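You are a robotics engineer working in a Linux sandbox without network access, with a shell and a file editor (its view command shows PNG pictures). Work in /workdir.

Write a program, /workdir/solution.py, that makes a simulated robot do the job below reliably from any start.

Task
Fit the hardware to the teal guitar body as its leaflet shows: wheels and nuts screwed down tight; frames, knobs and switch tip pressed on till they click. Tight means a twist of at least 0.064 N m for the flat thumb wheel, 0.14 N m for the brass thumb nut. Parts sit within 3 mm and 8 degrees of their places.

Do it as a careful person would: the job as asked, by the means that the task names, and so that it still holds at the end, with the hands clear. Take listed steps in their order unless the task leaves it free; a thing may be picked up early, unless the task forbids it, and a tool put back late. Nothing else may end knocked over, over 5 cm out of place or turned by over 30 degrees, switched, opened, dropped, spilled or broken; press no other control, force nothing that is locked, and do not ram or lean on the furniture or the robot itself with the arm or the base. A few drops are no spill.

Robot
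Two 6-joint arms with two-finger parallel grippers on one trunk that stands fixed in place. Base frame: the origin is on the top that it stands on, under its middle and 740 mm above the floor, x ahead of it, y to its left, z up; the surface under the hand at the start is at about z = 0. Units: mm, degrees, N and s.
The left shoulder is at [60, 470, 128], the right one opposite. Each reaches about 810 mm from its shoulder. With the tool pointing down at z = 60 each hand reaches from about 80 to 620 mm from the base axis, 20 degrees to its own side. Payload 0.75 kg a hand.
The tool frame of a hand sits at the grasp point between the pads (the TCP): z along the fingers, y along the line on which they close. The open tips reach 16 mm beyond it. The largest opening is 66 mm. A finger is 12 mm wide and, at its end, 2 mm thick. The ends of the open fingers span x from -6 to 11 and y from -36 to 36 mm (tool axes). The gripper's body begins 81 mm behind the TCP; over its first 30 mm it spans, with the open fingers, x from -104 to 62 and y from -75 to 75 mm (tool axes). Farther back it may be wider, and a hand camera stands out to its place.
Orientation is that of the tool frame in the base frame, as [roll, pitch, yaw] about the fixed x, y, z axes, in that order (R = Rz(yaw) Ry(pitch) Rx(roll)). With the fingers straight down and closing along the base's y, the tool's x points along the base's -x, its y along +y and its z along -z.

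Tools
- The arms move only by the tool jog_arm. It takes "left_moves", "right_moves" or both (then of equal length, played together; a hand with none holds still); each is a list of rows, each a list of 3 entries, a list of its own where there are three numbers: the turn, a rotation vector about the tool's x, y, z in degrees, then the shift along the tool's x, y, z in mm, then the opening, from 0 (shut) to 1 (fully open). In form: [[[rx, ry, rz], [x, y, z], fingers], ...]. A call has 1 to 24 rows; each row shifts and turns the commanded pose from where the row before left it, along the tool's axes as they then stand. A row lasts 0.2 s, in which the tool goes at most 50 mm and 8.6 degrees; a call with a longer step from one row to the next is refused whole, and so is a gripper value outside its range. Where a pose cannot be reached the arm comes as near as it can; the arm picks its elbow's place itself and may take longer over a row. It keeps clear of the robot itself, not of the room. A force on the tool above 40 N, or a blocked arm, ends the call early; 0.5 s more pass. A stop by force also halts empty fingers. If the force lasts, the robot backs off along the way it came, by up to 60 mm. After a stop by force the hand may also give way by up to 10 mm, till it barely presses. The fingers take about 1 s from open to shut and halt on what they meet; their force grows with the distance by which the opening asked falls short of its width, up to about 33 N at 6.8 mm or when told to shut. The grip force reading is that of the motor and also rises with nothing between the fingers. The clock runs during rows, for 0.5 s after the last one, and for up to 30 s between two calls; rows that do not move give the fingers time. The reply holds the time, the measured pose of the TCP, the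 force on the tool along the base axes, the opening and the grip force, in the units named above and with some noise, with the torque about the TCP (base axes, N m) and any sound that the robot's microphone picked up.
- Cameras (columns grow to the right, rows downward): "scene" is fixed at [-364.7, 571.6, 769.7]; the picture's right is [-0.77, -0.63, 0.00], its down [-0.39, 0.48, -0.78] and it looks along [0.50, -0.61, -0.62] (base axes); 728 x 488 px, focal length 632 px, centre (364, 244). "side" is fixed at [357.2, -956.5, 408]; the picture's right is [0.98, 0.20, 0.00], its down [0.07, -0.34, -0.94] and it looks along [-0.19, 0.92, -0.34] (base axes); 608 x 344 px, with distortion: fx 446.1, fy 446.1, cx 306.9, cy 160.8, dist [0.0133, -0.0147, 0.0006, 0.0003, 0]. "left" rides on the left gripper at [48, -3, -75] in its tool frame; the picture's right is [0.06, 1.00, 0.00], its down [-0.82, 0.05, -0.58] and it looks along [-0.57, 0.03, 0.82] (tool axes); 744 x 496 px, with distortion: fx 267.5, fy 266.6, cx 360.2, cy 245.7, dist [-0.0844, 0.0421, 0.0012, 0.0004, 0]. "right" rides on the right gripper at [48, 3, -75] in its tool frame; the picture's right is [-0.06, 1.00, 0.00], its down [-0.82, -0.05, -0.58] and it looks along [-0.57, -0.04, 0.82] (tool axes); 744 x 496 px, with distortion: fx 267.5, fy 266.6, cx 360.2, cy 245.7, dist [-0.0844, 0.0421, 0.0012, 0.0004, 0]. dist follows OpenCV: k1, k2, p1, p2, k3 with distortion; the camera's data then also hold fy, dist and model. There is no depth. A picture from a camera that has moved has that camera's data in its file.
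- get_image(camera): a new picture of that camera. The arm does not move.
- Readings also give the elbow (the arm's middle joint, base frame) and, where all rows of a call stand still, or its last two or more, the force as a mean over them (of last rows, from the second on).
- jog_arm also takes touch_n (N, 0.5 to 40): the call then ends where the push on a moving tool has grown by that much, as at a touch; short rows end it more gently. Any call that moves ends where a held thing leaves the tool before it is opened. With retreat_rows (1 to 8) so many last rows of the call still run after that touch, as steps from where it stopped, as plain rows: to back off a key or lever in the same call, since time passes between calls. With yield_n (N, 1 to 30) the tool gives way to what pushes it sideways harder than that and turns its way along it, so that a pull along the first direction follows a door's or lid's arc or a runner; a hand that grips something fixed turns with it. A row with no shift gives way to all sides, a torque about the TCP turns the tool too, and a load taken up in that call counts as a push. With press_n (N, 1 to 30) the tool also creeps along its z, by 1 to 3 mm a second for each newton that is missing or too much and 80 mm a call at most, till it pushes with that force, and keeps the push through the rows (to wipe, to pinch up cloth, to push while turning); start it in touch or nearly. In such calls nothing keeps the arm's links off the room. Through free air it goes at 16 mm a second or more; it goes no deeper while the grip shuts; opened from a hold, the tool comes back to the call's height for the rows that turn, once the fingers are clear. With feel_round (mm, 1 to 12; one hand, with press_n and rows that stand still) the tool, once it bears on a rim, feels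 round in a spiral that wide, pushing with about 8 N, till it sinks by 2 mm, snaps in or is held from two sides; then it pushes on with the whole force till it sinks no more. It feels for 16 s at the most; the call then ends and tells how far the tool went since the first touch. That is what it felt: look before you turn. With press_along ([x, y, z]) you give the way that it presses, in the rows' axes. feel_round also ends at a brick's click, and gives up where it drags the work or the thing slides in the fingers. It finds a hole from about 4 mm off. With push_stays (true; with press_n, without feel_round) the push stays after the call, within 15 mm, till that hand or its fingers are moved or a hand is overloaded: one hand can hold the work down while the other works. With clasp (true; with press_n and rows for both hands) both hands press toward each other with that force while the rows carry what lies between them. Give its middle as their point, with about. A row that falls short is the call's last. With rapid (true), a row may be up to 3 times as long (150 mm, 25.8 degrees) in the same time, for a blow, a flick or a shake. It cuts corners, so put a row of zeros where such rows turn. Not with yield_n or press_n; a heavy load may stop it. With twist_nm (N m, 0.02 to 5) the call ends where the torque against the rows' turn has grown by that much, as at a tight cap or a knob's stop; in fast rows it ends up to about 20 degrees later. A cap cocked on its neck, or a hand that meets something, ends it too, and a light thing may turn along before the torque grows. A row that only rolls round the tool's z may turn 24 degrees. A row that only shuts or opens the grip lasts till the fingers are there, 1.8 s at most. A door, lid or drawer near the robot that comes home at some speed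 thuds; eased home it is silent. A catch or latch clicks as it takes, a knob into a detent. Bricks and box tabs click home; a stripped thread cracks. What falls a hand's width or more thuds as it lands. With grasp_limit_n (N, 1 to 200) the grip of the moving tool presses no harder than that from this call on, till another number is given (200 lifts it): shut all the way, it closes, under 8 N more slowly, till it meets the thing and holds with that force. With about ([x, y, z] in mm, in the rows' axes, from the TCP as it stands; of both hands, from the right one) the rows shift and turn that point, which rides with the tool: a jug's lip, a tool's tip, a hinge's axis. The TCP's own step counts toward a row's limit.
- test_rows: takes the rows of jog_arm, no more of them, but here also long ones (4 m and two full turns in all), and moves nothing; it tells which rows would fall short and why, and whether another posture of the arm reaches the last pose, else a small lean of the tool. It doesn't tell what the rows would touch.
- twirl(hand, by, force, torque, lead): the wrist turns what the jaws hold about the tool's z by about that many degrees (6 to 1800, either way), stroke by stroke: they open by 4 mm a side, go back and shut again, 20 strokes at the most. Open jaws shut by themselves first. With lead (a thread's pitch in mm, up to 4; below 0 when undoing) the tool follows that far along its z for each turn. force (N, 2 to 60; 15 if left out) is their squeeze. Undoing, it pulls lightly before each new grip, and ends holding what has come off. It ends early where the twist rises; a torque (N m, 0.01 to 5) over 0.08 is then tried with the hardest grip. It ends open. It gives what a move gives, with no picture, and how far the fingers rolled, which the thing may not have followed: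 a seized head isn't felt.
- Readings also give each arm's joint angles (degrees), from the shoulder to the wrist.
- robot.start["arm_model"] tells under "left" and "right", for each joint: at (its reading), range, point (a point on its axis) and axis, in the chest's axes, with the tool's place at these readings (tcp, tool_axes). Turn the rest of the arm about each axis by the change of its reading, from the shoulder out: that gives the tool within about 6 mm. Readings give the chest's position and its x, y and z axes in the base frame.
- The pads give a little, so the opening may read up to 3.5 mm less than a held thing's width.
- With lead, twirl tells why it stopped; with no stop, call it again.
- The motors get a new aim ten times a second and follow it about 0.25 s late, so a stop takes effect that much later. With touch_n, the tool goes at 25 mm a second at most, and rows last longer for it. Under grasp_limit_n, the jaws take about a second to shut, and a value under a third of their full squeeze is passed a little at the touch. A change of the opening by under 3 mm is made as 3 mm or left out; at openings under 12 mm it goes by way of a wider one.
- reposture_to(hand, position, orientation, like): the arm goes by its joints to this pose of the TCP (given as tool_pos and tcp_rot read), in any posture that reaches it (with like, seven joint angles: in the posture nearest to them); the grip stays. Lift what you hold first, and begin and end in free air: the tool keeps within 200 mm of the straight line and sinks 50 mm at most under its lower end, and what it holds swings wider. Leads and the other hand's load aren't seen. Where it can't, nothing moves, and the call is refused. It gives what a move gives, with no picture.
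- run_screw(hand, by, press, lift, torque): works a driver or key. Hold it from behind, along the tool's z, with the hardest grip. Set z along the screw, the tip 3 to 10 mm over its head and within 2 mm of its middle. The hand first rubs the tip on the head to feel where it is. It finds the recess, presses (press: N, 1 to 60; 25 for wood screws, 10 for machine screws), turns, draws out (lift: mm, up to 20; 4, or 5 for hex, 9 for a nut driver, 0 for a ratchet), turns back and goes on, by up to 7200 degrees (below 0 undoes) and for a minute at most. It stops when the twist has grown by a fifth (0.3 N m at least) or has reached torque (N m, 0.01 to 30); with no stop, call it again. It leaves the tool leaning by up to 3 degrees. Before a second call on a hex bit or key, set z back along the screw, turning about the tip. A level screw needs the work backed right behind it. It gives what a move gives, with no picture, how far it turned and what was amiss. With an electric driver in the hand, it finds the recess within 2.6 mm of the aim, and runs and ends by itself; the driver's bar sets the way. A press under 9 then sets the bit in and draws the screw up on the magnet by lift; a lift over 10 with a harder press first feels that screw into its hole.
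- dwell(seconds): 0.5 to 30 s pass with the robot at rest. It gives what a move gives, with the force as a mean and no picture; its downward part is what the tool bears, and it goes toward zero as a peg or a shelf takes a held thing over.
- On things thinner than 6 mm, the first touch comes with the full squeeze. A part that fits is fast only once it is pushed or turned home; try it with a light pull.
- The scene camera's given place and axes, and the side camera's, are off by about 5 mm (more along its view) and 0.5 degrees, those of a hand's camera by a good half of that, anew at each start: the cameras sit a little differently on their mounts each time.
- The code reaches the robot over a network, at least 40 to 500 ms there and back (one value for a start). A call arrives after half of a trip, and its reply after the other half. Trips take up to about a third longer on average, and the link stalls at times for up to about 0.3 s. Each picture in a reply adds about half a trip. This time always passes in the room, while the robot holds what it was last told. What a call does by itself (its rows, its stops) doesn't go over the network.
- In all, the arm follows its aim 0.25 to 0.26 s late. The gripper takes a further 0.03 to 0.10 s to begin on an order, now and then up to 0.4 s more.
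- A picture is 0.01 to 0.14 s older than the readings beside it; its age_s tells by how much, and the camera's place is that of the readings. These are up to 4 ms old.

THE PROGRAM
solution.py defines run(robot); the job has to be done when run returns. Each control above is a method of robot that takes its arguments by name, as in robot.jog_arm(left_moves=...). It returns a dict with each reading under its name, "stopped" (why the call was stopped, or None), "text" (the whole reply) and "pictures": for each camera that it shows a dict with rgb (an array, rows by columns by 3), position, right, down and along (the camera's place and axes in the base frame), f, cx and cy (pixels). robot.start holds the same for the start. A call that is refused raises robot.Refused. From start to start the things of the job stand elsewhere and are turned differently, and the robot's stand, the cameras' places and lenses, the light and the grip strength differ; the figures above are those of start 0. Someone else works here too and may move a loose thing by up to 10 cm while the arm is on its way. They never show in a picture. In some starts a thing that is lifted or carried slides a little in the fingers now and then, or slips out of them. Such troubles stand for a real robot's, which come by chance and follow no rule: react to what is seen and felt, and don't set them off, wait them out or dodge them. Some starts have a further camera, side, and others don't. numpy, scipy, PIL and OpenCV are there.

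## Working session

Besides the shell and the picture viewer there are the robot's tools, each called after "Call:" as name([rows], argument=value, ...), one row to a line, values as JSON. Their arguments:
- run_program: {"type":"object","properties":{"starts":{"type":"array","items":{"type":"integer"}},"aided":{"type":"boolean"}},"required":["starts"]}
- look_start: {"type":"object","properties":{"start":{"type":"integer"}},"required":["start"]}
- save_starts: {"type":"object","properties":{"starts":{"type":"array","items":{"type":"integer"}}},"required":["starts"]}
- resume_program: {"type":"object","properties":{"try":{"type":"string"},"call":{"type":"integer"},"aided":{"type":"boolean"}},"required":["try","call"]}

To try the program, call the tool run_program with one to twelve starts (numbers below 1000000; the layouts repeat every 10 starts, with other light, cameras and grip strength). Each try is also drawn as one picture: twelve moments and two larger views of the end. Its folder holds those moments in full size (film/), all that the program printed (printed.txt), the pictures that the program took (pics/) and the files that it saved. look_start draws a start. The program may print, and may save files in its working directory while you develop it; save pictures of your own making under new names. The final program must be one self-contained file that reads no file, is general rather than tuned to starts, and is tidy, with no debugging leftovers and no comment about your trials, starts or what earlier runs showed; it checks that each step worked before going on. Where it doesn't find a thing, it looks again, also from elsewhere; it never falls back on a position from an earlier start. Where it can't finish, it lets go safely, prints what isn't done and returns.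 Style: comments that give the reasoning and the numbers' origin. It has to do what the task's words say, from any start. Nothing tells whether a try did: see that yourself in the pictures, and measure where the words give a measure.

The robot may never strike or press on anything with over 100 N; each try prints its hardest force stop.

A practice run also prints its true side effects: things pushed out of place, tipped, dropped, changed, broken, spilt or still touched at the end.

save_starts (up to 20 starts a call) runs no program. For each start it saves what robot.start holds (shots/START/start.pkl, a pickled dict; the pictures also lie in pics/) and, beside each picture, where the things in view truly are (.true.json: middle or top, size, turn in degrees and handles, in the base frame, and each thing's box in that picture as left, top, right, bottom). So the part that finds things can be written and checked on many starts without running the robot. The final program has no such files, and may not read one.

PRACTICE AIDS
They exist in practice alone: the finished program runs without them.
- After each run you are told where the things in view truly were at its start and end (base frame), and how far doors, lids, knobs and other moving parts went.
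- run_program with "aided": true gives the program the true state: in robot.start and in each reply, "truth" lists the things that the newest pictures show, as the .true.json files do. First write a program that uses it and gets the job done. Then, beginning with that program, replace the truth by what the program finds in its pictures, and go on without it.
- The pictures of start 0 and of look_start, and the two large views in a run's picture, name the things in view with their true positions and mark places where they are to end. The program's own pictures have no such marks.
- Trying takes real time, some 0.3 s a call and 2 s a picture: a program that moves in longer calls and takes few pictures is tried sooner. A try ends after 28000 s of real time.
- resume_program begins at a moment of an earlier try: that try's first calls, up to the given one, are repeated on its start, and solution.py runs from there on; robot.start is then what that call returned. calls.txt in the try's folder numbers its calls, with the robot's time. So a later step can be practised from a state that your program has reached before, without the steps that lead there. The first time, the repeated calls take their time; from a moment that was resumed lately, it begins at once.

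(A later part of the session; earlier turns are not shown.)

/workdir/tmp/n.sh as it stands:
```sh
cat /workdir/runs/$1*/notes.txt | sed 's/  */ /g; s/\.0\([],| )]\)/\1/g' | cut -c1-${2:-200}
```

```bash
cd /workdir; sed -n 1,280p src/8_job.py
```

```text
# ---------------------------------------------------------------- the job

# Body points, camera yaws and distances for the survey; each arm looks at its own half.
SURVEY_VIEWS = {
    "right": [((0, -40), 45, 260), ((0, -70), 100, 200), ((-70, -60), 0, 190), ((30, -60), 60, 165),
              ((-80, -90), 130, 165)],
    "left": [((0, 110), -45, 260), ((0, 90), -100, 200), ((-60, 110), 0, 190), ((50, 120), -60, 165),
             ((-60, 100), -130, 165)]}
STROKE = 160 * DEG    # the last joint turns this far each way, 20 degrees short of its stops
# The twist reading holds up to 0.14 N m of friction; beyond that, these are 1.6 times what is asked or more.
TIGHT = {THUMB_WHEEL: 0.30, THUMB_NUT: 0.36}


def level(T):
    return standing(*T[:2, 3], BODY_HEIGHT, heading(T))


def over_seat(step, height):
    """The pose, in the body's axes, of a step's part with its underside at this height."""
    return standing(*step.at, height, step.yaw)


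class Job:
    def __init__(self, robot):
        self.robot, self.bench = robot, None
        self.arms = [Arm(robot, side) for side in ("right", "left")]
        self.arm = self.arms[0]   # the one at work
        self.body = None          # the body's pose in its last picture
        # The kind of part that it holds, that part's pose in the tool's axes and its width between the jaws.
        self.held = self.grip = self.span = None
        self.offers = 0           # how often the part has been brought to its place in this grip
        self.placed = False       # whether the present step's part is on its post or in its cavity
        self.thread = None        # the angle that a part which has caught its thread has yet to turn
        self.lost = None          # the point at which a part went missing, till it is looked for

    # -------- getting about and looking

    def go(self, arm, T):
        """Travel with one arm, after the other has made way."""
        terrain = self.bench.terrain()
        if arm is not self.arm:
            travel(self.arm, terrain, parking(self.arm))
        self.arm = arm
        load = apply(self.grip, corner_points(self.held.shape)) if self.held else np.zeros((0, 3))
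        travel(arm, terrain, T, load)

    def view(self, arm, point, distance, yaw=0.0, pitch=0.0):
        """A list with a picture of the point, which is empty if the arm cannot get to see it."""
        if not self.held:
            arm.opening = FULL_OPENING
        try:
            if arm is not self.arm:
                self.go(self.arm, parking(self.arm))
            self.go(arm, viewpoint(arm, self.bench.terrain(), np.array(point, float), distance, yaw, pitch))
        except NoWay:
            return []
        return [arm.look()]

    def survey(self):
        """Find the cameras' mounts, the body, the joints' offsets and the leaflet."""
        for arm in self.arms:
            self.arm, arm.offsets = arm, np.zeros(6)
            first = find_mount(arm.snap(), arm.told_mount, arm.width)
            arm.follow([parking(arm)])
            second = find_mount(arm.snap(), arm.told_mount, arm.width)
            arm.mount, support = max(first, second, key=lambda found: found[1])
            note(arm.side, 'mount', round(first[1], 2), round(second[1], 2), fv(inv(first[0]) @ second[0]))   #D
            if support < 0.4:
                raise Trouble(f"the {arm.side} hand's camera does not show its fingers")
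        survey = Survey(self.arms, search_body(Picture(self.robot.get_image(camera="scene")["pictures"]["scene"])))
        self.bench = Bench(self.arms, survey.body)
        card_views = []
        for arm in self.arms:
            sights = 0
            for at, yaw, distance in SURVEY_VIEWS[arm.side] * 2:
                for picture in self.view(arm, apply(survey.body, (*at, 0)), distance, yaw * DEG):
                    found = spot_body_roughly(picture, survey.body if sights else search_body(picture))
                    if found.support > 0.7:
                        survey.add(arm, picture, found)
                        self.bench.body, sights = level(survey.body), sights + 1
                    else: note('survey', arm.side, fv(inv(survey.body) @ found.pose), round(found.support, 2))   #D
                if sights == len(SURVEY_VIEWS[arm.side]):
                    break
            if sights < 2:
                raise Trouble(f"the {arm.side} hand's camera does not find the guitar")
            side = np.sign(arm.shoulder[1])
            card_views += self.view(arm, (survey.body[0, 3] + 240, 90 * side, 90), 330, -20 * DEG * side, -35 * DEG)
        for picture in card_views:
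            picture.arm.locate(picture)
        self.bench.find_card(card_views)
        note('body', fmt(self.bench.body), 'card', fmt(self.bench.card), [arm.offsets / DEG for arm in self.arms])   #D

    def find_body(self):
        """Look for the body anew, from high over where it was."""
        for yaw in np.array([45, 100, 0]) * DEG * -np.sign(self.arm.shoulder[1]):
            for picture in self.view(self.arm, self.bench.body[:3, 3], 280, yaw):
                start = search_body(picture)
                found = spot_body_roughly(picture, start, self.bench.fitted(start))
                note('find body', fmt(found.pose), round(found.support, 2))   #D
                if found.support > 0.6:
                    self.bench.body = level(found.pose)
                    return

    def scan(self, yaw=0.0, distance=240):
        """Pictures of the bench on both sides of the guitar, and between it and the trunk."""
        pictures = []
        for arm in sorted(self.arms, key=lambda arm: arm is not self.arm):
            side = np.sign(arm.shoulder[1])
            row = [(x, 305 * side - 25) for x in range(610, 0, -65)]
            for at in row + [(70, 170 * side), (140, 130 * side), (110, 50 * side)]:
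                pictures += self.view(arm, (*at, 0), distance, -yaw * side, 15 * DEG)
        return pictures

    def look_around(self, point, radius=50):
        """Pictures from all round a point, with the nearer arm."""
        arm = min(self.arms, key=lambda arm: norm(arm.shoulder - point))
        ring = np.array([(1, 0), (0, 1), (-1, 0), (0, -1), (0, 0)]) * radius + point[:2]
        return [picture for i, at in enumerate(ring)
                for picture in self.view(arm, (*at, 0), 215, (i % 3 - 1) * 30 * DEG, 10 * DEG)]

    def seek(self, kind):
        """Find the missing parts of a kind: first where one was lost, then all over."""
        bench, point = self.bench, self.lost
        searches = [lambda: self.look_around(bench.body[:3, 3], 90) + self.scan(),
                    lambda: self.scan(50 * DEG, 200)]
        if point is not None:
            searches[:0] = [lambda: self.look_around(point), lambda: self.look_around(point, 120)]
        for search_there in searches:
            pictures = search_there()
            for picture in pictures: keep(picture, 'seek', side=picture.arm.side)   #D
            bench.find_parts(pictures)
            self.lost = None
            note('seek', kind.name, [fmt(part.pose) for part in bench.spare(kind)], truth_of(kind))   #D
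            if not bench.missing(kind):
                break
        if not bench.spare(kind):
            raise Trouble("it is nowhere to be seen")

    # -------- taking up and putting down

    def plan(self, step):
        """The spare part that is easiest to bring to a step's place, and its next transfer."""
        options = [(plan(self.arms, self.bench, part, step), part) for part in self.bench.spare(step.kind)]
        way, part = min(options, key=lambda option: option[0].cost)
        if not np.isfinite(way.cost):
            way = plan_shove(self.arms, self.bench, part)
        note('plan', part.kind.name, way.arm.side, round(way.cost, 1), fmt(part.pose), 'tool', fmt(way.pick @ DOWN), way.purpose, way.purpose != 'fit' and fmt(way.goal) or '')   #D
        return part, way

    def fetch(self, step):
        """Get a part into a hand that can fit it, with new grips on the way if need be."""
        for _ in range(10):
            if self.lost is not None or not self.bench.spare(step.kind):
                self.seek(step.kind)
            part, way = self.plan(step)
            if not self.grasp(part, way):
                continue
            if way.purpose == "shove":
                self.shove(way)
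                continue
            self.arm.move(shift(z=30) @ self.arm.tool, 8)
            self.check_grip()
            if way.purpose == "fit":
                return
            self.put_down([way.goal])
        raise Trouble("it could not be got into a hand")

    def grasp(self, part, way):
        """Shut the fingers on a part; False if a close look calls for a new plan."""
        arm, kind, bench = way.arm, part.kind, self.bench
        part.pose, hold = way.start, inv(way.start) @ way.pick
        arm.opening = way.opening
        self.go(arm, shift(z=PICK_RISE) @ way.pick)
        floors = bench.floors(part)
        # The scan's pictures place a part to 10 mm, this hand's first one to 1 mm.
        for reach in (14, 3):
            picture = arm.look()
            found = spot(picture, kind, part.pose, reach, floors)
            note('spot', fv(inv(part.pose) @ found.pose), 'z %.1f' % underside(kind, found.pose), round(found.support / kind.clarity, 2), found.count, truth_of(kind, found.pose))   #D
            crop(picture, [(kind.shape, found.pose)], middle(kind, found.pose), 'spot', P=found.pose)   #D
            if found.support < 0.55 * kind.clarity:
                bench.loose.remove(part)
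                bench.phantoms.append(part)
                self.lost = middle(kind, part.pose)
                return False
            turned, part.pose = norm(to_vector(inv(part.pose) @ found.pose)[3:]), found.pose
            if turned > 12 * DEG or not arm.reaches(part.pose @ hold):
                return False
            if reach > 3:
                arm.move(shift(z=22) @ part.pose @ hold)
        # From here on the fingers may move it, so after any trouble it has to be looked for.
        bench.loose.remove(part)
        self.lost = middle(kind, part.pose)
        arm.ease(part.pose @ hold)
        note('at grip', arm.miss(part.pose @ hold))   #D
        self.shut(kind, part.pose, way.span, way.opening if way.purpose == "shove" else way.span + 3)
        note('shut', arm.width, arm.miss(part.pose @ hold))   #D
        self.lost, self.offers = None, 0
        return True

    def shut(self, kind, T, span, widest):
        self.arm.set_fingers(0)
        self.held, self.grip, self.span = kind, squared(kind, inv(self.arm.tool) @ T), span
        self.check_grip()
        if self.arm.width > widest:
            self.let_go()
            raise Trouble("the fingers have caught something else")

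    def holding(self):
        """The pads give by up to 3.5 mm; jaws that are closer than that hold nothing."""
        return self.arm.width > max(self.span - 5, self.span / 2)

    def check_grip(self):
        if not self.holding():
            raise Trouble("it is not between the fingers")

    def shove(self, way):
        """Draw a pinched part across the bench, just clear of it, and let it go there."""
        arm, start = self.arm, self.arm.tool
        end = shift(*way.goal[:3, 3] - way.start[:3, 3]) @ start
        arm.follow([shift(z=4) @ start] + arm.line(shift(z=4) @ end, 8, shift(z=4) @ start) + [end], touching=True)
        note('shoved', arm.miss(end), arm.force, arm.width)   #D
        self.lost = middle(self.held, way.goal)
        self.let_go()

    def see_held(self, pictures):
        """Add a picture to those of the held part, and fit its pose between the fingers in all."""
        self.check_grip()
        pictures.append(self.arm.look())
        found = spot_in_hand(pictures, self.held, self.grip)
        note('in hand', fv(shift(*-PAD) @ found.pose @ inv(self.grip) @ shift(*PAD)), round(found.support, 2), found.count, 'w', self.arm.width)   #D
        return found

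    def suiting(self, goals, rise):
        """Of these poses for the held part and all their spins, the one that suits its grip best."""
        kind = self.held
        goals = np.concatenate([spun(kind, goal) for goal in goals])
        cost, _ = effort(self.arm, self.bench.terrain(), kind, goals @ inv(self.grip), kind.width + SHUT_GAP, rise)
        return goals[cost.argmin()] if np.isfinite(cost.min()) else None

    def put_down(self, spots=()):
        """Put the held part on the bench, at one of these spots if the grip allows."""
        arm, kind = self.arm, self.held
        self.grip = self.see_held([]).pose
        goal = self.suiting(spots, PICK_RISE) if spots else None
        if goal is None:
            free = free_spots(self.bench.terrain(), kind)
            goal = self.suiting(free, PICK_RISE)
        if goal is None:
            # It has turned too far in the fingers to be laid flat, so it is set on its lowest corner.
            hanging = pose((DOWN @ self.grip)[:3, :3])
            goal = self.suiting([shift(*T[:2, 3], -underside(kind, hanging)) @ hanging for T in free], PICK_RISE)
        if goal is None:
            raise Trouble("there is no place to put it down")
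        self.go(arm, shift(z=30) @ goal @ inv(self.grip))
        self.grip = self.see_held([]).pose
        for height in (20, 13, 6):
            arm.move(shift(z=height) @ goal @ inv(self.grip))
        sunk = arm.lower(goal @ inv(self.grip), 12)
        note('put down', fmt(goal), 'sunk %.1f' % sunk)   #D
        self.bench.loose.append(Part(kind, shift(*arm.miss(goal @ inv(self.grip))[:2]) @ goal))
        self.let_go()

    def let_go(self):
        arm = self.arm
        arm.relax()
        arm.set_fingers(max(arm.width + 1.5, self.span) + RELEASE_GAP)
        self.held = None
        arm.move(shift(z=35) @ arm.tool, 8)

    # -------- fitting

    def see_place(self, picture, step, seat, hiding, reach=0):
        """Where a picture shows the pose seat, which is in the body's axes."""
        body = self.body
        found = spot_body(picture, body, self.bench.fitted(body) + hiding, reach)
        note('  body', fv(inv(body @ seat) @ found.pose @ seat), round(found.support, 2), found.count)   #D
        if found.support < 0.5:
```

```bash
cd /workdir; sed -n 281,560p src/8_job.py; cat dev/harness.py dev/all.py
```

```text
            crop(picture, [(BODY, found.pose)], found.pose[:3, 3], 'nobody') if 0 else keep(picture, 'nobody', B=body)   #D
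            self.find_body()
            raise Trouble("the guitar is not where it was")
        self.body, self.bench.body = found.pose, level(found.pose)
        if step.kind is not CREAM_FRAME or self.placed:
            return self.body @ seat
        # A frame has to go over its pickup, which has a millimetre of play in its cavity.
        pickup = self.body @ seat @ shift(z=-CAVITY_DEPTH)
        found = fit([picture], PICKUP, pickup, (0.7, 0.7, 0.1, 0.003, 0.003, 0.02), hiding, (3, 2, 1.5))
        note('  pickup', fv(inv(pickup) @ found.pose), round(found.support, 2))   #D
        return found.pose @ shift(z=CAVITY_DEPTH)

    def align(self, step):
        """Bring the held part over its place; returns its pose when seated.

        Part and place are measured in one picture, so the arm's own errors drop out.
        """
        arm, above = self.arm, step.entry - step.seat
        self.offers += 1
        goal = self.suiting([self.bench.seat(step)], above + HOVERS[0])
        if goal is None or self.offers > 3:
            self.put_down()
            raise Trouble("the grip does not suit the place")
        self.body, seat = self.bench.body, inv(self.bench.body) @ goal
        self.go(arm, shift(z=above + HOVERS[0]) @ goal @ inv(self.grip))
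        pictures = []
        for height in HOVERS:
            found = self.see_held(pictures)
            picture, hiding = pictures[-1], [(step.kind.shape, pictures[-1].tool @ found.pose)]
            goal = self.see_place(picture, step, seat, hiding, 12 if height == HOVERS[0] else 0)
            if height in (HOVERS[0], HOVERS[-1]): crop(picture, hiding + [(BODY, self.body)] + self.bench.fitted(self.body), middle(step.kind, hiding[0][1]), 'align', P=hiding[0][1], B=self.body, G=self.grip)   #D
            # A part on a thread has to turn about the hand's own axis.
            askew = step.finish == "screw" and lean(DOWN @ found.pose) > 5 * DEG
            if found.support < 0.4 or askew or not arm.reaches(goal @ inv(found.pose)):
                self.put_down()
                raise Trouble("it has turned in the fingers")
            if height > HOVERS[-1]:
                arm.move(shift(z=above + HOVERS[len(pictures)]) @ goal @ inv(found.pose))
        self.grip = found.pose
        return goal

    def insert(self, step, goal):
        """Lower the held part onto its post or into its cavity, till it rests."""
        arm, depth = self.arm, step.entry - step.rest
        entry = shift(z=step.entry - step.seat) @ goal @ inv(self.grip)
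        arm.sounds.clear()
        arm.ease(shift(z=3) @ entry, heights=(0,))
        note('hover', arm.miss(entry))   #D
        sunk = arm.lower(entry, depth + 3)
        # The part's height between the fingers is known to 3 mm, which is all that a nut sinks.
        needed = depth - 3.5
        if sunk < min(needed, 3.5) or (sunk < 1.5 and self.offers > 1):
            arm.feel()
            note('felt', arm.miss(entry), arm.force)   #D
            sunk = arm.lower(shift(*arm.miss(entry)[:2]) @ entry, depth + 3)
        note('lowered', arm.miss(entry), 'of %.1f' % depth, truth_of(step.kind, goal))   #D
        self.check_grip()
        if sunk < needed:
            raise Trouble("it did not go onto its place")
        self.placed = True

    def regrip(self, step):
        """Take hold of a part on its post, from straight above; on a thread, turned back for a full stroke."""
        arm, kind = self.arm, step.kind
        seat = over_seat(step, step.rest if self.thread is None else step.seat + max(self.thread, 0) / (2 * np.pi))
        hold = shift(z=kind.grip) @ DOWN @ shift(*-PAD)
        # Any wider, the fingers would sweep the frame beside a wheel.
        opening = kind.width + (8 if kind is THUMB_WHEEL else 13)
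        if self.held:
            arm.relax()
            arm.set_fingers(opening)
            self.held = None
            arm.roll(-STROKE - arm.q[5], self.grip[0, 3])
        else:
            self.body, hold = self.bench.body, turn(2, ACROSS) @ hold
            tools, roll = spun(kind, self.body @ seat) @ hold, -STROKE * (step.finish == "screw")
            costs = {arm: strain(arm, tools, 25) + np.abs(arm.angles(tools)[:, 5] - roll) for arm in self.arms}
            arm = min(costs, key=lambda arm: costs[arm].min())
            arm.opening = opening
            self.go(arm, shift(z=25) @ tools[costs[arm].argmin()])
        place = self.see_place(arm.look(), step, seat, [(kind.shape, self.body @ seat)], 6)
        spin = heading(inv(place) @ arm.tool @ inv(hold))
        place = place @ turn(2, spin if kind.spins == ROUND else spin - wrap(spin, np.pi))
        # From the pads' edge, 3 mm off their middle, the fingers walk off the part under load.
        off = apply(inv(place @ hold) @ arm.tool, PAD) - PAD
        note('regrip', off, truth_of(kind, place))   #D
        if np.any(np.abs(off) > (2, 2.5, 2)):
            arm.follow([shift(z=z) @ place @ hold for z in (12, 24, 24, 20) if z > -off[2] - 5])
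            arm.ease(place @ hold)
            note('  again', apply(inv(place @ hold) @ arm.tool, PAD) - PAD)   #D
        self.shut(kind, place, kind.width, kind.width + 3)

    def clicked(self):
        """A catch snaps as it takes and pops as it lets go."""
        sounds = re.findall("snap|click|pop", " ".join(self.arm.sounds))
        return bool(sounds) and sounds[-1] != "pop"

    def press(self, step):
        """Push harder and harder till the part clicks; if it does not, once more in an upright grip."""
        for last_try in (False, True):
            if not self.held:
                self.regrip(step)
            arm, start = self.arm, self.arm.tool
            # From about 28 N on, a part only slides in the fingers.
            for force in range(12, 29, 4):
                if self.clicked() or arm.force[2] > 28:
                    break
                arm.push(shift(z=arm.miss(start)[2]) @ start, force)
                note('push', force, arm.miss(start), arm.force, arm.width, arm.sounds)   #D
            if last_try and not self.clicked():
                self.placed = False
                break
            self.let_go()
            if self.clicked():
                return
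        raise Trouble("it did not click")

    def stroke(self, step, angle, **options):
        """Turn the part by up to this angle, with a new grip if need be; False if the twist stops it."""
        if not self.held or STROKE - self.arm.q[5] < min(angle, 70 * DEG):
            self.regrip(step)
        arm, before = self.arm, self.arm.q[5]
        free = arm.roll(min(angle, STROKE - before), self.grip[0, 3], **options)
        self.thread -= arm.q[5] - before
        self.check_grip()
        return free

    def catch_thread(self, step):
        """Give the part its first turn before letting go of it, and try it with a light pull."""
        if not self.held:
            self.regrip(step)
        arm, before = self.arm, self.arm.q[5]
        arm.roll(STROKE - before, self.grip[0, 3], twist_nm=0.1)
        start = arm.tool
        arm.move(shift(z=5) @ start, touching=True)
        note('pull', arm.miss(start), arm.force)   #D
        if arm.miss(start)[2] > 1.5:
            self.placed = False
            raise Trouble("it has not caught its thread")
        arm.relax()
        self.thread = (step.rest - step.seat) * 2 * np.pi - (arm.q[5] - before)

    def screw(self, step):
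        """Turn a part down its thread, which has a pitch of 1 mm, and tighten it."""
        if self.thread is None:
            self.catch_thread(step)
        # Fast strokes overshoot, so they end 30 degrees before the seat; the twist stop is a guard.
        for _ in range(12):
            if self.thread < 35 * DEG:
                break
            free = self.stroke(step, self.thread - 30 * DEG, twist_nm=0.1)
            note('stroke left %.0f tw %.2f w %.1f' % (self.thread / DEG, self.arm.twist, self.arm.width), self.arm.force, truth_of(step.kind, self.arm.tool))   #D
            if not free and self.thread < np.pi:
                break
        twists = []   #D
        doubted = False
        for _ in range(150):
            self.stroke(step, 3 * DEG)
            twists.append(round(float(self.arm.twist), 2))   #D
            if self.arm.twist > TIGHT[step.kind]:
                note('tight %.0f' % (self.thread / DEG), twists[-12:], self.arm.width, 'x %.1f' % self.grip[0, 3], truth_of(step.kind, self.arm.tool))   #D
                self.let_go()
                # Long before the seat, the twist may come from a finger that has caught on something.
                if self.thread < 200 * DEG or doubted:
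                    return
                doubted = True
        note('not tight', twists)   #D
        raise Trouble("it does not get tight")

    def examine(self, step):
        """Whether a step's part lies at its place, as seen from up to four sides.

        If not, it is put among the loose parts where it is seen, or else counted as lost.
        """
        kind, seat, seen = step.kind, over_seat(step, step.seat), []
        for yaw in (None, 70, -70, 0):
            self.body = self.bench.body
            point = middle(kind, self.body @ seat)
            for picture in [self.arm.look()] if yaw is None else self.view(self.arm, point, 150, yaw * DEG):
                place = self.see_place(picture, step, seat, [(kind.shape, self.body @ seat)], 6)
                found = spot_seated(picture, step, place, self.bench.fitted(self.body))
                off = inv(place) @ found.pose
                note('inspect', fv(off), round(found.support / kind.clarity, 2), found.count, truth_of(kind, place))   #D
                crop(picture, [(kind.shape, found.pose)], middle(kind, found.pose), 'done', P=found.pose, B=self.body)   #D
                if found.support > 0.7 * kind.clarity:
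                    # A single picture gives the height to 2.5 mm and the tilt to 3 degrees.
                    if norm(off[:2, 3]) < 3 and -4 < off[2, 3] < step.rest - step.seat + 4 and lean(off) < 6 * DEG:
                        return True
                    seen.append(found)
        if seen:
            self.bench.loose.append(Part(kind, max(seen, key=lambda found: found.support).pose))
        self.lost = None if seen else point
        return False

    def mount(self, step):
        """Carry out a step, or go on with it from where trouble cut it short."""
        note('=====', STEPS.index(step), step.kind.name, self.held and 'held' or '', self.placed and 'placed' or '')   #D
        if not self.placed and self.lost is not None and norm(self.lost[:2] - self.bench.seat(step)[:2, 3]) < 25:
            self.placed = self.examine(step)
        if not self.placed:
            if not self.held:
                self.fetch(step)
            self.insert(step, self.align(step))
        if step.finish == "press":
            self.press(step)
        elif step.finish == "screw":
            self.screw(step)
        else:
            if self.held:
                self.let_go()
            self.placed = self.examine(step)
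            if not self.placed:
                raise Trouble("it does not sit in its place")
        self.bench.done.append(step)
        self.placed, self.thread, self.lost = False, None, None

    def back_off(self):
        """After trouble, get the hand clear: with its part, if it has one that is not yet in place."""
        arm = self.arm
        arm.relax()
        if self.held and not self.holding() and self.thread is None:
            self.placed, self.lost = False, apply(arm.tool, PAD)
        if self.held and (self.placed or not self.holding()):
            self.let_go()
        elif arm.reaches(shift(z=30) @ arm.tool):
            arm.move(shift(z=30) @ arm.tool, 8)

    def persist(self, action, attempts):
        """Do something, again and again if it meets with trouble."""
        for attempt in range(attempts):
            try:
                if attempt:
                    self.back_off()
                return action()
            except Trouble as trouble:
                note('TROUBLE', trouble)   #D
                if attempt == attempts - 1:
                    raise

    def withdraw(self):
        """End with empty hands, clear of the work."""
        if self.held:
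            self.back_off()
        if self.held:
            self.put_down()
        if self.bench:
            self.go(self.arm, parking(self.arm))

    def run(self):
        steps = list(STEPS)
        try:
            self.persist(self.survey, 3)
            self.persist(lambda: self.bench.find_parts(self.scan()), 3)
            note('missing', [kind.name for kind in KINDS if self.bench.missing(kind)])   #D
            while steps:
                self.persist(lambda: self.mount(steps[0]), 8)
                steps.pop(0)
        except Trouble as trouble:
            print(f"Stopped at the {steps[0].kind.name}: {trouble}.")
            print("Not fitted:", ", ".join(step.kind.name for step in steps))
        try:
            self.persist(self.withdraw, 3)
        except Trouble as trouble:
            print(f"The hand is not clear: {trouble}.")


def run(robot):
    Job(robot).run()


# ================================================================ DEV ONLY
import pickle, time, traceback, os
np.set_printoptions(precision=2, suppress=True, linewidth=220)
class Spy:
    def __init__(s, robot):
        s._r = robot; s.start = robot.start; s.Refused = robot.Refused; s.log = []; s.n = 0; s.truth = {}; s.notes = open('notes.txt', 'w')
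        s.take(robot.start)
    def take(s, r):
        s.last_truth = r.get('truth')
    def __getattr__(s, name):
        f = getattr(s._r, name)
        def g(**k):
            t = time.time()
            try: r = f(**k)
            except s.Refused as e:
                s.n += 1; note('REFUSED', name, e); raise
            s.n += 1
            if name == 'get_image': s.take(r)
            s.log.append((s.n, name, k, {a: b for a, b in r.items() if a != 'pictures'} if isinstance(r, dict) else r))
            if name != 'get_image' and 'every row is in reach' not in r['text']:
                txt = r['text'] if isinstance(r, dict) else str(r)
                ex = [l for l in txt.split('\n') if l and not l.startswith(('left_', 'right_', 'chest', 'clock', 'stops so far')) and 'joints allow' not in l]
                if ex or r.get('stopped'): note('  <', name if name != 'jog_arm' else '', *(f'{a}={np.round(b, 2) if a != "hand" else b}' for a, b in k.items() if not a.endswith('moves')), short(' | '.join(ex) or str(r.get('stopped'))))
            return r
        return g
SPY = None
def short(t):
    for a, b in (('; the commanded pose is now the measured one', ' [cmd=meas]'), ("; the commanded pose now lies on the row's line, as far along as the tool got", ' [cmd on line]'), ('stopped in row', 'row'), (' (right hand)', ''), (' (left hand)', ''), ('tool went since the first touch', 'went'), ('the force on the tool changed by as much as was asked', 'touch'), ('the torque grew by the amount asked', 'twist'), ('it sank and bears again, or is held from two sides', 'sank')): t = t.replace(a, b)
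    return t[:400]
def note(*a):
    print(f'[{SPY.n}]' if SPY else '', *a, file=SPY.notes if SPY else None, flush=True)
def fmt(T):
    return '(%.1f %.1f %.1f|%.1f %.1f %.1f)' % (*T[:3, 3], *Rotation.from_matrix(T[:3, :3]).as_euler('xyz', degrees=True))
def fv(T):
    v = to_vector(T); return '(%.2f %.2f %.2f|%.2f %.2f %.2f)' % (*v[:3], *(v[3:] / DEG))
def overlay(picture, items, name, zoom=2, crop=None):
    im = (255 * (picture.lens['rgb'] / 255.) ** .7).astype(np.uint8)[:, :, ::-1]
    im = cv2.resize(im, None, fx=zoom, fy=zoom, interpolation=cv2.INTER_CUBIC)
    for k, (shape, T) in enumerate(items):
        pts, _ = visible_edges(picture, shape, T, [it for j, it in enumerate(items) if j != k and hasattr(it[0], 'hides')])
        for u, v in (picture.pixels(apply(T, pts)) + .5) * zoom - .5:
            cv2.circle(im, (int(u * 8), int(v * 8)), 6, [(0, 0, 255), (255, 0, 255), (0, 255, 0), (255, 128, 0)][k % 4], -1, cv2.LINE_AA, 3)
    if crop: im = im[crop[1] * zoom:crop[3] * zoom, crop[0] * zoom:crop[2] * zoom]
    cv2.putText(im, str(name), (4, 16), 0, .55, (0, 255, 255), 1)
    if name: cv2.imwrite(f'o_{SPY.n if SPY else 0:04d}_{name}.jpg', im, [1, 88])
    return im
KEPT = []
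def keep(picture, tag='', **extra):
    KEPT.append(dict(n=SPY.n, tag=tag, data=picture.lens, camera=picture.camera, tool=getattr(picture, 'tool', None), q=getattr(picture, 'q', None), free=picture.free > .5, truth=SPY.last_truth, **extra))
def dev(main):
    def run(robot):
        global SPY
        SPY = Spy(robot); t = time.time(); c = time.process_time()
        try: main(SPY)
        except Exception: note(traceback.format_exc()); print(traceback.format_exc()[-700:])
        finally:
            note('real %.0f cpu %.0f' % (time.time() - t, time.process_time() - c))
            pickle.dump(SPY.log, open('log.pkl', 'wb')); pickle.dump(KEPT, open('kept.pkl', 'wb'))
    return run

def crop(p, items, at, name, size=360, **extra):
    keep(p, name, **extra); r = max(75, 1.25 * np.abs(p.pixels(apply(items[0][1], corner_points(items[0][0]))) - p.pixels(np.array([at]))).max()) if items else 110
    uv = p.pixels(np.array([at]))[0]; z = size / 2 / r
    M = np.array([[z, 0, z * (r - uv[0])], [0, z, z * (r - uv[1])]])
    im = cv2.warpAffine((255 * (p.lens['rgb'] / 255) ** .7).astype(np.uint8)[:, :, ::-1], M, (size, size), flags=cv2.INTER_CUBIC)
    for k, (shape, T) in enumerate(items[:2]):
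        pts, _ = visible_edges(p, shape, T, [it for j, it in enumerate(items) if j != k])
        for u, v in p.pixels(apply(T, pts)) @ M[:, :2].T + M[:, 2]: cv2.circle(im, (int(u * 8), int(v * 8)), 6, [(0, 0, 255), (255, 0, 255)][k], -1, cv2.LINE_AA, 3)
    cv2.putText(im, f'{SPY.n} {name}', (3, 14), 0, .5, (0, 255, 255), 1); cv2.imwrite(f'c_{SPY.n:04d}.jpg', im, [1, 90])
def truth_of(kind, T=None):
    ts = [t for t in SPY.log[-1][3].get('truth') or SPY.last_truth or [] if kind.name.split()[-1] == t['name'].split()[-1]]
    if T is not None: ts = sorted(ts, key=lambda t: norm(np.array(t['centre'][:2]) - T[:2, 3]))[:1]
    return ' '.join(f"T{t['centre'][:2]} yaw {t['yaw']} tilt {t['tilt']} z {t['foot_top_z']}" for t in ts)
def main(robot):
    job = Job(robot)
    try: job.run()
    finally:
        if job.bench: pickle.dump((job.bench.body, [(a.side, a.offsets, a.mount) for a in job.arms]), open('cal.pkl', 'wb'))
run = dev(main)
```

```bash
cd /workdir; dmesg 2>/dev/null | tail -5; cat tmp/r.sh; grep -n "=====" runs/022_start22/notes.txt | sed -n 12,30p; awk -F'[][]' '$2>=720 && $2<=1130' runs/022_start22/notes.txt | grep -v "lower\|cand\|rack" | cut -c1-220
```

```text
#!/bin/bash
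# r.sh RUN from to [width] : notes between calls
cd /workdir; tmp/n.sh $1 ${4:-170} | awk -F'[][]' -v a=$2 -v b=$3 '$2>=a && $2<=b' | grep -vE "\] (cand|rack) "
340:[707] ===== 11 pickguard  
359:[734] ===== 12 switch tip  
406:[831] ===== 12 switch tip  
420:[854] ===== 12 switch tip  
448:[902] ===== 12 switch tip  
498:[978] ===== 12 switch tip  
531:[1031] ===== 12 switch tip held 
545:[1048] ===== 12 switch tip held 
567:[1081] ===== 12 switch tip  
613:[1153] ===== 13 black knob  
635:[1185] ===== 14 black knob  
655:[1211] ===== 15 gold knob  
675:[1239] ===== 16 gold knob  
694:[1263] ===== 16 gold knob held 
[720] in hand (1.33 0.37 -0.03|-0.28 0.21 0.20) 0.98 133 w 35.6
[720]   body (-0.46 -0.41 -0.81|-0.04 0.03 0.10) 0.9 230
[722] in hand (1.33 0.38 -0.10|-0.34 0.29 0.20) 0.99 266 w 35.6
[722]   body (0.06 0.22 -0.13|0.03 -0.02 -0.02) 0.94 200
[724] in hand (1.33 0.38 -0.11|-0.40 0.31 0.21) 0.98 399 w 35.6
[724]   body (-0.08 0.00 0.09|-0.01 -0.03 0.01) 0.94 185
[725] hover [0.93 0.31 2.95]
[734]   body (-0.04 -0.14 -0.79|-0.02 0.03 -0.01) 0.93 239
[734] inspect (-0.25 -0.04 -0.61|-0.21 -0.45 -0.34) 0.96 154 T[264.0, 42.0] yaw -91.0 tilt 0 z [49.0, 52.0]
[734] ===== 12 switch tip  
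[735] plan switch tip right 8.9 (231.5 -272.5 6.3|90.0 0.0 44.1) tool (243.6 -285.1 19.6|0.0 -45.0 134.1) fit 
[739] spot (16.51 0.17 0.24|0.03 -13.36 -0.00) z 0.2 0.25 39 
[755] seek switch tip ['(153.5 -259.8 6.2|89.9 -0.0 -106.7)'] 
[756] plan switch tip right 11.7 (153.5 -259.8 6.2|89.9 -0.0 -106.7) tool (145.9 -257.5 18.7|-0.0 0.1 -16.7) regrip (264.8 -350.9 6.3|90.0 0.0 30.0)
[758] spot (0.77 -0.45 0.60|-0.01 -3.61 -0.00) z -0.6 1.02 42 
[760] spot (-0.25 -0.68 -0.15|-0.02 0.66 0.00) z -1.3 1.08 43 
[763] at grip [-0.86 -0.07 -0.62]
[764] shut 11.0 [-1.23 -0.11 -1.4 ]
[766] in hand (-0.64 -0.02 -0.66|-0.01 1.26 0.01) 0.81 21 w 11.0
[768] in hand (-0.08 0.02 0.39|0.00 0.92 -0.02) 0.9 21 w 11.0
[778] put down (264.8 -350.9 6.3|90.0 0.0 30.0) sunk 1.6
[782] plan switch tip right 8.4 (262.8 -352.5 6.3|90.0 0.0 30.0) tool (273.4 -370.8 15.6|-0.0 40.0 -60.0) fit 
[785] spot (3.46 1.02 -4.16|-0.04 -3.64 0.00) z -1.0 0.86 41 
[787] spot (-0.46 1.23 -0.04|-0.03 3.45 0.01) z -2.3 0.95 41 
[790] at grip [0.39 0.3  0.45]
[791] shut 11.0 [-1.56 -0.38  0.28]
[795] in hand (-0.14 -0.01 0.04|0.03 -0.65 -0.03) 0.83 23 w 11.0
[795]   body (0.46 1.89 0.18|0.03 -0.03 -0.20) 0.97 145
[797] in hand (-0.15 0.00 0.11|0.02 -1.38 -0.03) 0.91 44 w 11.0
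[797]   body (-0.00 -0.22 -0.01|-0.02 0.02 0.00) 0.96 134
[799] in hand (-0.17 0.01 0.21|0.04 -2.00 -0.05) 0.91 66 w 11.0
[799]   body (0.14 0.08 0.14|0.05 -0.01 -0.03) 0.96 137
[801] hover [-0.15  0.47  2.25]
[808]   <  press_n=5 feel_round=3 press_along=[0.73 0.04 0.68] the right went: [6.2, -5.9, -10.4] | row 10: sank [cmd=meas]
[808] felt [  6.92  -6.38 -11.59] [-1.15 -1.61  7.21]
[810] push 12 [-1.1  -3.13  0.11] [ 4.88  8.37 16.33] 11.0 []
[811] push 16 [-1.44 -3.76 -0.06] [-0.37  3.77 21.06] 11.0 []
[812] push 20 [-1.29 -5.4  -1.57] [-1.6   2.92 25.23] 11.0 []
[813] push 24 [-1.46 -5.99 -1.94] [-0.47  4.8  32.59] 11.0 []
[819]   body (0.53 -1.20 -1.10|0.02 0.25 0.57) 0.89 89
[819] regrip [  0.96  -0.11 -19.82] 
[826]   again [0.41 0.15 0.84]
[827] TROUBLE it is not between the fingers
[831] ===== 12 switch tip  
[832]   body (-0.04 -0.07 -1.53|-0.14 0.24 -0.04) 0.89 91
[832] inspect (-0.03 -0.33 0.17|0.60 0.79 -0.00) 0.61 32 
[835]   body (-1.19 -0.57 -0.44|0.29 -0.30 -0.51) 0.95 161
[835] inspect (-0.09 -1.68 9.12|16.15 -2.78 -0.39) 1.02 18 
[838]   body (0.47 0.28 -1.06|-0.11 0.26 0.24) 0.91 216
[838] inspect (0.00 0.56 2.80|-15.66 -3.01 0.42) 1.05 22 
[841]   body (-0.05 0.08 -0.15|0.23 0.13 0.22) 0.94 122
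[841] inspect (-2.31 -0.19 8.80|1.22 -16.63 0.17) 1.02 18 
[842] plan switch tip left 0.8 (430.8 95.3 51.2|-15.8 -2.7 0.5) tool (431.0 96.7 74.2|-1.5 -5.9 -74.9) fit 
[844] spot (-0.22 0.32 -0.27|0.08 -0.36 -1.08) z 49.3 0.81 24 
[846] spot (0.06 -0.07 0.12|-0.14 -0.51 -1.61) z 49.4 0.81 24 
[849] at grip [ 0.51  0.31 -0.22]
[850] TROUBLE it is not between the fingers
[854] ===== 12 switch tip  
[855]   body (0.25 -0.23 -0.54|-0.00 -0.03 -0.22) 0.91 191
[855] inspect (0.19 0.82 3.14|-17.16 1.59 -0.22) 0.86 24 
[858]   body (-0.79 0.67 -0.72|-0.14 -0.18 -0.09) 0.95 161
[858] inspect (-0.10 -2.27 8.93|16.92 -2.64 -0.38) 0.96 19 
[861]   body (0.89 -0.25 -1.33|-0.14 0.39 0.09) 0.94 216
[861] inspect (0.10 -0.36 -0.17|-15.69 -3.22 0.45) 1.0 22 
[864]   body (0.16 -0.08 -1.38|0.16 -0.16 0.19) 0.97 113
[864] inspect (-2.42 -0.18 8.76|1.47 -16.96 0.21) 1.02 18 
[865] plan switch tip left 0.8 (428.7 94.7 56.9|1.7 -17.1 -0.2) tool (427.0 94.0 79.9|1.6 -7.1 0.1) fit 
[867] spot (0.89 -3.20 0.77|-0.26 4.04 13.18) z 54.8 0.85 23 
[868] plan switch tip left 0.8 (425.5 93.8 56.6|17.2 1.5 -75.9) tool (417.1 91.1 78.4|-1.6 12.2 -166.2) fit 
[871] spot (-14.37 -9.17 -2.49|0.37 -4.30 13.90) z 54.7 0.65 34 
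[872] plan switch tip left 0.8 (438.2 82.2 56.6|-17.3 -1.5 118.7) tool (430.7 77.4 78.4|-1.6 12.3 -151.7) fit 
[874] spot (-0.10 1.68 0.57|-4.38 49.45 -159.13) z 54.8 0.73 25 
[875] plan switch tip left 0.8 (436.7 81.2 56.6|-17.3 -1.5 -48.0) tool (442.8 87.5 78.9|-1.5 12.3 41.6) fit 
[878] spot (-2.26 5.17 1.55|-4.25 49.36 -158.66) z 54.7 0.86 24 
[879] plan switch tip left 1.0 (439.2 86.5 56.5|-17.3 -1.4 145.8) tool (437.4 85.3 79.5|-3.0 -7.1 70.5) fit 
[881] spot (-0.69 -7.83 2.37|-0.66 -3.66 -12.14) z 54.6 0.71 24 
[882] plan switch tip left 0.9 (435.7 79.0 56.5|17.1 -2.9 -32.6) tool (430.1 72.3 78.2|3.0 12.1 -122.0) fit 
[885] spot (-0.02 -2.40 -0.72|8.46 48.42 -157.47) z 54.6 0.78 25 
[886] plan switch tip left 0.8 (437.1 81.1 56.5|-17.1 2.9 -17.6) tool (441.3 88.9 78.9|-1.6 12.3 57.8) fit 
[889] spot (-11.96 6.14 2.16|-3.91 44.59 -143.93) z 54.5 0.9 23 
[890] plan switch tip left 1.0 (430.4 93.0 56.4|-17.2 -1.5 177.4) tool (431.0 92.3 79.2|1.5 -2.2 87.3) fit 
[892] spot (-1.48 -2.28 0.63|0.00 0.00 0.01) z 54.5 0.96 14 
[894] spot (0.26 -1.73 0.53|-0.03 0.29 0.85) z 54.5 0.61 22 
[897] at grip [ 0.38 -0.5   0.15]
[898] TROUBLE it is not between the fingers
[902] ===== 12 switch tip  
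[903]   body (-1.01 0.52 -0.65|-0.07 -0.18 -0.19) 0.97 147
[903] inspect (-0.25 0.08 0.13|17.38 0.93 0.12) 0.72 22 
[906]   body (0.11 -0.22 -0.82|-0.07 -0.19 -0.08) 0.96 161
[906] inspect (0.46 0.20 0.18|15.78 -3.69 -0.51) 0.91 20 
[909]   body (0.28 -0.56 -0.87|-0.05 -0.02 0.11) 0.9 233
[909] inspect (0.46 -0.08 0.01|-15.81 -2.36 0.33) 1.0 22 
[912]   body (-0.11 0.37 -0.10|0.20 0.15 0.21) 0.97 136
[912] inspect (-1.13 -1.03 6.03|0.13 -16.29 0.02) 0.96 14 
[913] plan switch tip left 0.8 (431.1 94.5 48.6|-15.9 -2.3 0.4) tool (430.1 96.9 71.7|2.3 -10.9 -90.1) fit 
[915] spot (-0.14 1.12 -0.48|-0.45 3.50 12.51) z 46.8 0.73 25 
[916] plan switch tip left 0.7 (431.2 93.3 48.5|15.9 2.2 -166.6) tool (431.3 94.9 71.5|-1.9 -6.0 -62.0) fit 
[918] spot (-0.39 -0.64 0.10|0.63 4.30 14.91) z 46.6 0.74 23 
[919] plan switch tip left 0.8 (431.3 94.1 48.4|16.1 -1.9 -136.7) tool (429.8 94.8 71.4|2.3 -6.1 -61.3) fit 
[921] spot (-0.40 0.27 -0.15|0.67 -4.78 -16.33) z 46.6 0.71 24 
[922] plan switch tip left 0.8 (431.8 94.0 48.4|16.1 2.2 -168.1) tool (431.4 96.6 71.5|-2.0 -11.1 -63.3) fit 
[924] spot (0.17 0.19 -0.25|2.00 15.77 54.98) z 46.4 0.65 32 
[925] plan switch tip left 1.2 (431.7 93.7 48.2|16.1 -2.1 -96.5) tool (430.2 93.4 71.2|2.1 -6.1 -21.1) fit 
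[927] spot (-1.09 -3.06 0.66|0.70 -3.85 -13.51) z 46.2 0.86 24 
[928] plan switch tip left 1.1 (429.2 95.9 48.0|16.2 2.2 -124.9) tool (428.2 97.1 71.0|-2.1 -6.3 -20.3) fit 
[930] spot (0.38 3.31 -1.04|0.61 4.68 15.86) z 46.2 0.76 24 
[931] plan switch tip left 1.3 (432.3 94.3 47.9|16.3 -2.0 -94.0) tool (430.7 93.9 70.9|2.2 -6.3 -18.6) fit 
[933] spot (-0.40 -2.98 0.79|0.60 -3.72 -12.96) z 46.1 0.91 24 
[934] plan switch tip left 0.9 (429.5 95.6 47.9|16.3 2.3 -121.9) tool (421.1 99.9 69.3|-2.4 16.3 147.4) fit 
[937] spot (-0.69 -1.60 -0.55|1.82 -12.89 43.87) z 46.0 0.67 33 
[938] plan switch tip left 1.1 (430.6 94.2 47.8|-16.4 -2.3 103.9) tool (428.2 95.2 70.7|-6.1 -5.4 43.3) fit 
[941] spot (9.50 -6.48 0.83|-0.37 -0.43 -1.65) z 46.1 1.01 23 
[943] spot (-0.08 0.27 -0.03|0.26 0.78 2.51) z 46.1 0.71 24 
[946] at grip [ 0.49 -0.41  0.81]
[947] shut 11.2 [ 0.28 -0.2   0.41]
[950] in hand (0.15 0.05 0.76|0.07 -0.09 0.01) 0.58 19 w 11.0
[950]   body (-0.34 -0.16 -0.74|0.03 -0.09 -0.15) 0.95 121
[952] in hand (0.99 -0.20 3.67|0.76 14.24 0.03) 0.81 48 w 11.0
[952]   body (0.24 0.10 -0.21|0.02 -0.02 -0.04) 0.94 88
[954] in hand (0.17 0.06 0.93|0.10 0.40 0.02) 0.61 57 w 11.0
[954]   body (0.25 -0.20 0.49|0.04 0.02 -0.09) 0.9 92
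[956] hover [-1.13 -0.45  2.07]
[959]   <  press_n=5 feel_round=3 press_along=[-0.15  0.    0.99] the left went: [-12.5, -5.0, -16.4] | row 10: sank [cmd=meas]
[959] felt [-14.06  -4.92 -15.  ] [ 0.29 -0.09  6.81]
[960] push 12 [-0.   -0.17 -0.15] [-2.5  -0.47 13.91] 11.0 []
[961] push 16 [-0.12 -0.45 -0.49] [-0.15 -2.68 19.5 ] 11.0 []
[962] push 20 [-0.25 -0.43 -2.2 ] [-3.64  0.   19.45] 11.0 []
[963] push 24 [ 0.72  1.24 -8.46] [ 0.53 -4.81 21.12] 10.6 []
[964] push 28 [ 0.77  1.3  -8.78] [-2.46 -2.52 30.18] 10.6 []
[969]   body (0.35 0.03 -0.52|0.20 0.04 0.03) 0.89 89
[969] regrip [  0.76  -0.23 -28.91] 
[973]   again [ 0.55 -0.32  0.62]
[974] TROUBLE it is not between the fingers
[978] ===== 12 switch tip  
[979]   body (0.79 0.19 -1.33|-0.10 0.23 0.34) 0.9 91
[979] inspect (-0.15 -0.29 0.15|0.55 1.12 0.00) 0.61 32 
[982]   body (-1.32 0.04 -0.62|-0.12 -0.19 -0.43) 0.94 161
[982] inspect (0.09 -2.02 6.07|16.66 -2.69 -0.38) 0.98 20 
[985]   body (0.32 -0.07 -0.74|-0.05 -0.02 0.15) 0.9 226
[985] inspect (0.51 -0.14 -0.05|-15.88 -2.15 0.30) 1.0 22 
[988]   body (-0.16 0.10 -0.13|0.24 0.13 0.16) 0.96 128
[988] inspect (-1.29 -0.21 5.83|2.13 -16.44 0.30) 1.03 19 
[989] plan switch tip left 0.8 (429.1 94.8 55.2|2.4 -16.3 -0.2) tool (420.8 93.3 77.1|2.0 11.4 -164.7) fit 
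[992] spot (-0.57 -1.40 -0.53|1.55 12.79 -43.50) z 53.3 0.48 33 
[1007] seek switch tip ['(412.4 83.7 48.0|90.0 -0.0 -47.0)'] 
[1008] plan switch tip left 8.2 (412.4 83.7 48.0|90.0 -0.0 -47.0) tool (400.3 72.4 62.1|-0.0 -40.0 43.0) fit 
[1010] spot (-0.68 -0.78 0.15|-0.20 0.38 0.00) z 40.9 1.16 42 
[1012] spot (-0.11 -0.12 -0.43|-0.09 0.49 0.00) z 40.8 1.09 39 
[1015] at grip [ 0.54 -0.21 -0.02]
[1016] shut 11.2 [ 0.34  0.45 -1.41]
[1019] in hand (-0.32 -0.04 -0.07|-0.11 0.23 -0.14) 0.73 22 w 11.2
[1019]   body (0.66 -0.77 0.26|-0.01 0.13 -0.37) 0.98 209
[1021] in hand (-0.17 -0.05 -0.30|-0.20 0.42 -0.25) 0.75 44 w 11.2
[1021]   body (-0.13 -0.07 -0.05|0.00 -0.03 -0.00) 0.98 168
[1023] in hand (-0.04 -0.08 -0.53|-0.20 0.47 -0.25) 0.77 66 w 11.2
[1023]   body (0.04 0.36 0.02|-0.01 -0.02 0.04) 0.99 146
[1024] hover [ 0.22 -0.32  2.52]
[1029] TROUBLE it did not go onto its place
[1031] ===== 12 switch tip held 
[1033] in hand (0.24 0.02 0.25|-0.01 3.02 -0.01) 0.75 20 w 11.2
[1033]   body (0.07 -0.26 0.23|-0.00 0.12 -0.01) 0.98 218
[1035] in hand (3.14 0.10 -0.27|-0.17 17.54 -0.09) 0.89 36 w 11.2
[1035]   body (-0.01 0.10 -0.18|0.02 -0.04 -0.00) 0.96 165
[1037] in hand (0.67 -0.04 -0.53|0.13 4.53 0.12) 0.89 57 w 11.2
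[1037]   body (-0.28 -0.03 -0.24|0.15 -0.17 0.06) 0.93 105
[1038] hover [-0.33 -1.01  3.69]
[1046] TROUBLE it did not go onto its place
[1048] ===== 12 switch tip held 
[1050] in hand (2.98 -0.03 -1.03|-0.04 16.36 -0.04) 1.0 12 w 11.2
[1050]   body (0.09 0.70 -0.24|0.09 0.10 -0.10) 0.99 201
[1052] in hand (3.09 -0.03 -1.23|-0.05 16.43 -0.05) 1.0 24 w 11.2
[1052]   body (-0.35 -0.69 0.05|0.10 -0.12 0.04) 0.97 120
[1054] in hand (3.17 -0.04 -1.36|-0.05 16.50 -0.06) 1.0 36 w 11.2
[1054]   body (0.11 0.17 -0.06|-0.05 -0.02 0.02) 0.97 116
[1055] hover [ 0.8  -0.54  3.8 ]
[1060]   <  press_n=5 feel_round=3 press_along=[-0.44  0.03  0.9 ] the left went: [1.9, 5.5, -7.2] | row 10: sank [cmd=meas]
[1060] felt [  4.97  13.22 -10.75] [ 2.01 -0.98  7.09]
[1062] push 12 [ 0.27  4.53 -3.99] [ 1.51 -4.97 14.25] 10.8 []
[1063] push 16 [ 0.03  4.65 -3.98] [ 2.41 -6.82 23.34] 10.8 []
[1064] push 20 [-0.29  4.4  -3.9 ] [ 1.91 -8.39 27.4 ] 10.8 []
[1065] push 24 [-0.51  4.34 -3.9 ] [ 1.06 -9.83 33.53] 10.8 []
[1070]   body (0.72 0.49 -1.34|-0.01 0.17 0.46) 0.91 90
[1070] regrip [ -0.45  -2.3  -30.03] 
[1076]   again [-0.08  1.49 -0.59]
[1077] TROUBLE it is not between the fingers
[1081] ===== 12 switch tip  
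[1082]   body (-0.79 -0.40 -0.31|0.23 0.06 -0.43) 0.89 89
[1082] inspect (0.42 0.26 -0.06|0.18 0.25 -0.00) 0.52 33 
[1085]   body (-0.53 0.50 -0.71|-0.10 -0.18 0.03) 0.94 160
[1085] inspect (0.37 -0.87 3.15|15.47 -2.43 -0.34) 1.05 21 
[1088]   body (0.61 -0.73 -0.98|-0.09 0.01 0.09) 0.9 232
[1088] inspect (-0.20 1.67 6.11|-16.50 -3.50 0.49) 0.98 20 
[1091]   body (-0.25 0.39 -0.23|0.17 0.16 0.16) 0.97 126
[1091] inspect (-2.26 -0.25 8.81|2.05 -16.76 0.29) 1.0 17 
[1092] plan switch tip left 0.8 (430.4 94.4 51.9|15.4 -2.5 -1.0) tool (429.3 87.3 74.4|2.6 5.4 -90.8) fit 
[1094] spot (0.01 -1.77 -0.60|-8.00 -47.61 172.87) z 50.2 0.8 23 
[1095] plan switch tip left 0.7 (430.4 96.2 51.8|-15.4 2.6 -1.5) tool (432.1 104.2 73.9|-1.5 10.5 73.8) fit 
[1098] spot (-2.75 1.65 0.66|-4.23 44.38 -159.06) z 50.3 0.64 23 
[1099] plan switch tip left 0.8 (428.3 98.7 52.0|-15.6 -1.5 178.8) tool (428.9 91.6 74.4|2.6 5.5 -76.5) fit 
[1101] spot (-0.69 2.99 0.61|6.47 37.20 -134.02) z 50.1 1.0 22 
[1102] plan switch tip left 0.7 (429.6 95.9 51.8|-15.5 2.7 54.1) tool (428.5 96.5 74.8|1.3 -5.7 -50.5) fit 
[1104] spot (-0.31 1.22 -0.44|0.34 -3.69 -13.31) z 50.0 0.68 25 
[1105] plan switch tip left 0.7 (430.7 95.1 51.7|15.7 1.4 -154.2) tool (429.7 95.9 74.7|1.4 -5.7 -64.3) fit 
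[1107] spot (-0.11 -0.22 0.09|-1.85 20.63 73.42) z 50.0 0.52 35 
[1122] seek switch tip ['(436.1 108.0 48.2|90.0 -0.0 173.8)'] 
[1123] plan switch tip left 8.1 (436.1 108.0 48.2|90.0 -0.0 173.8) tool (438.4 129.6 56.7|0.0 45.0 83.8) fit 
[1125] spot (-0.88 0.71 -0.74|-0.03 4.56 0.00) z 41.2 0.89 41 
[1127] spot (-0.33 0.41 0.39|-0.05 0.33 0.00) z 40.8 0.95 41 
```

```bash
cd /workdir; cat tmp/show.py; python3 tmp/show.py 022_start22 758-800 1008-1056 1125-1152
```

```text
import sys,glob,cv2,numpy as np
run=glob.glob(f'/workdir/runs/{sys.argv[1]}*')[0]
rs=[[int(x) for x in (a.split('-')*2)[:2]] for a in sys.argv[2:]] or [(0,9999)]
fs=[f for f in sorted(glob.glob(run+'/c_*.*')) if any(lo<=int(f.split('c_')[-1][:4])<=hi for lo,hi in rs)][:30]
ims=[cv2.imread(f) for f in fs];cols=3 if len(ims)<=6 else 4 if len(ims)<=12 else 5
h=max(i.shape[0] for i in ims);w=max(i.shape[1] for i in ims);M=np.zeros(((len(ims)+cols-1)//cols*h,cols*w,3),np.uint8)
for k,i in enumerate(ims): M[k//cols*h:k//cols*h+i.shape[0],k%cols*w:k%cols*w+i.shape[1]]=i
cv2.imwrite('/workdir/tmp/a.png',M)
```

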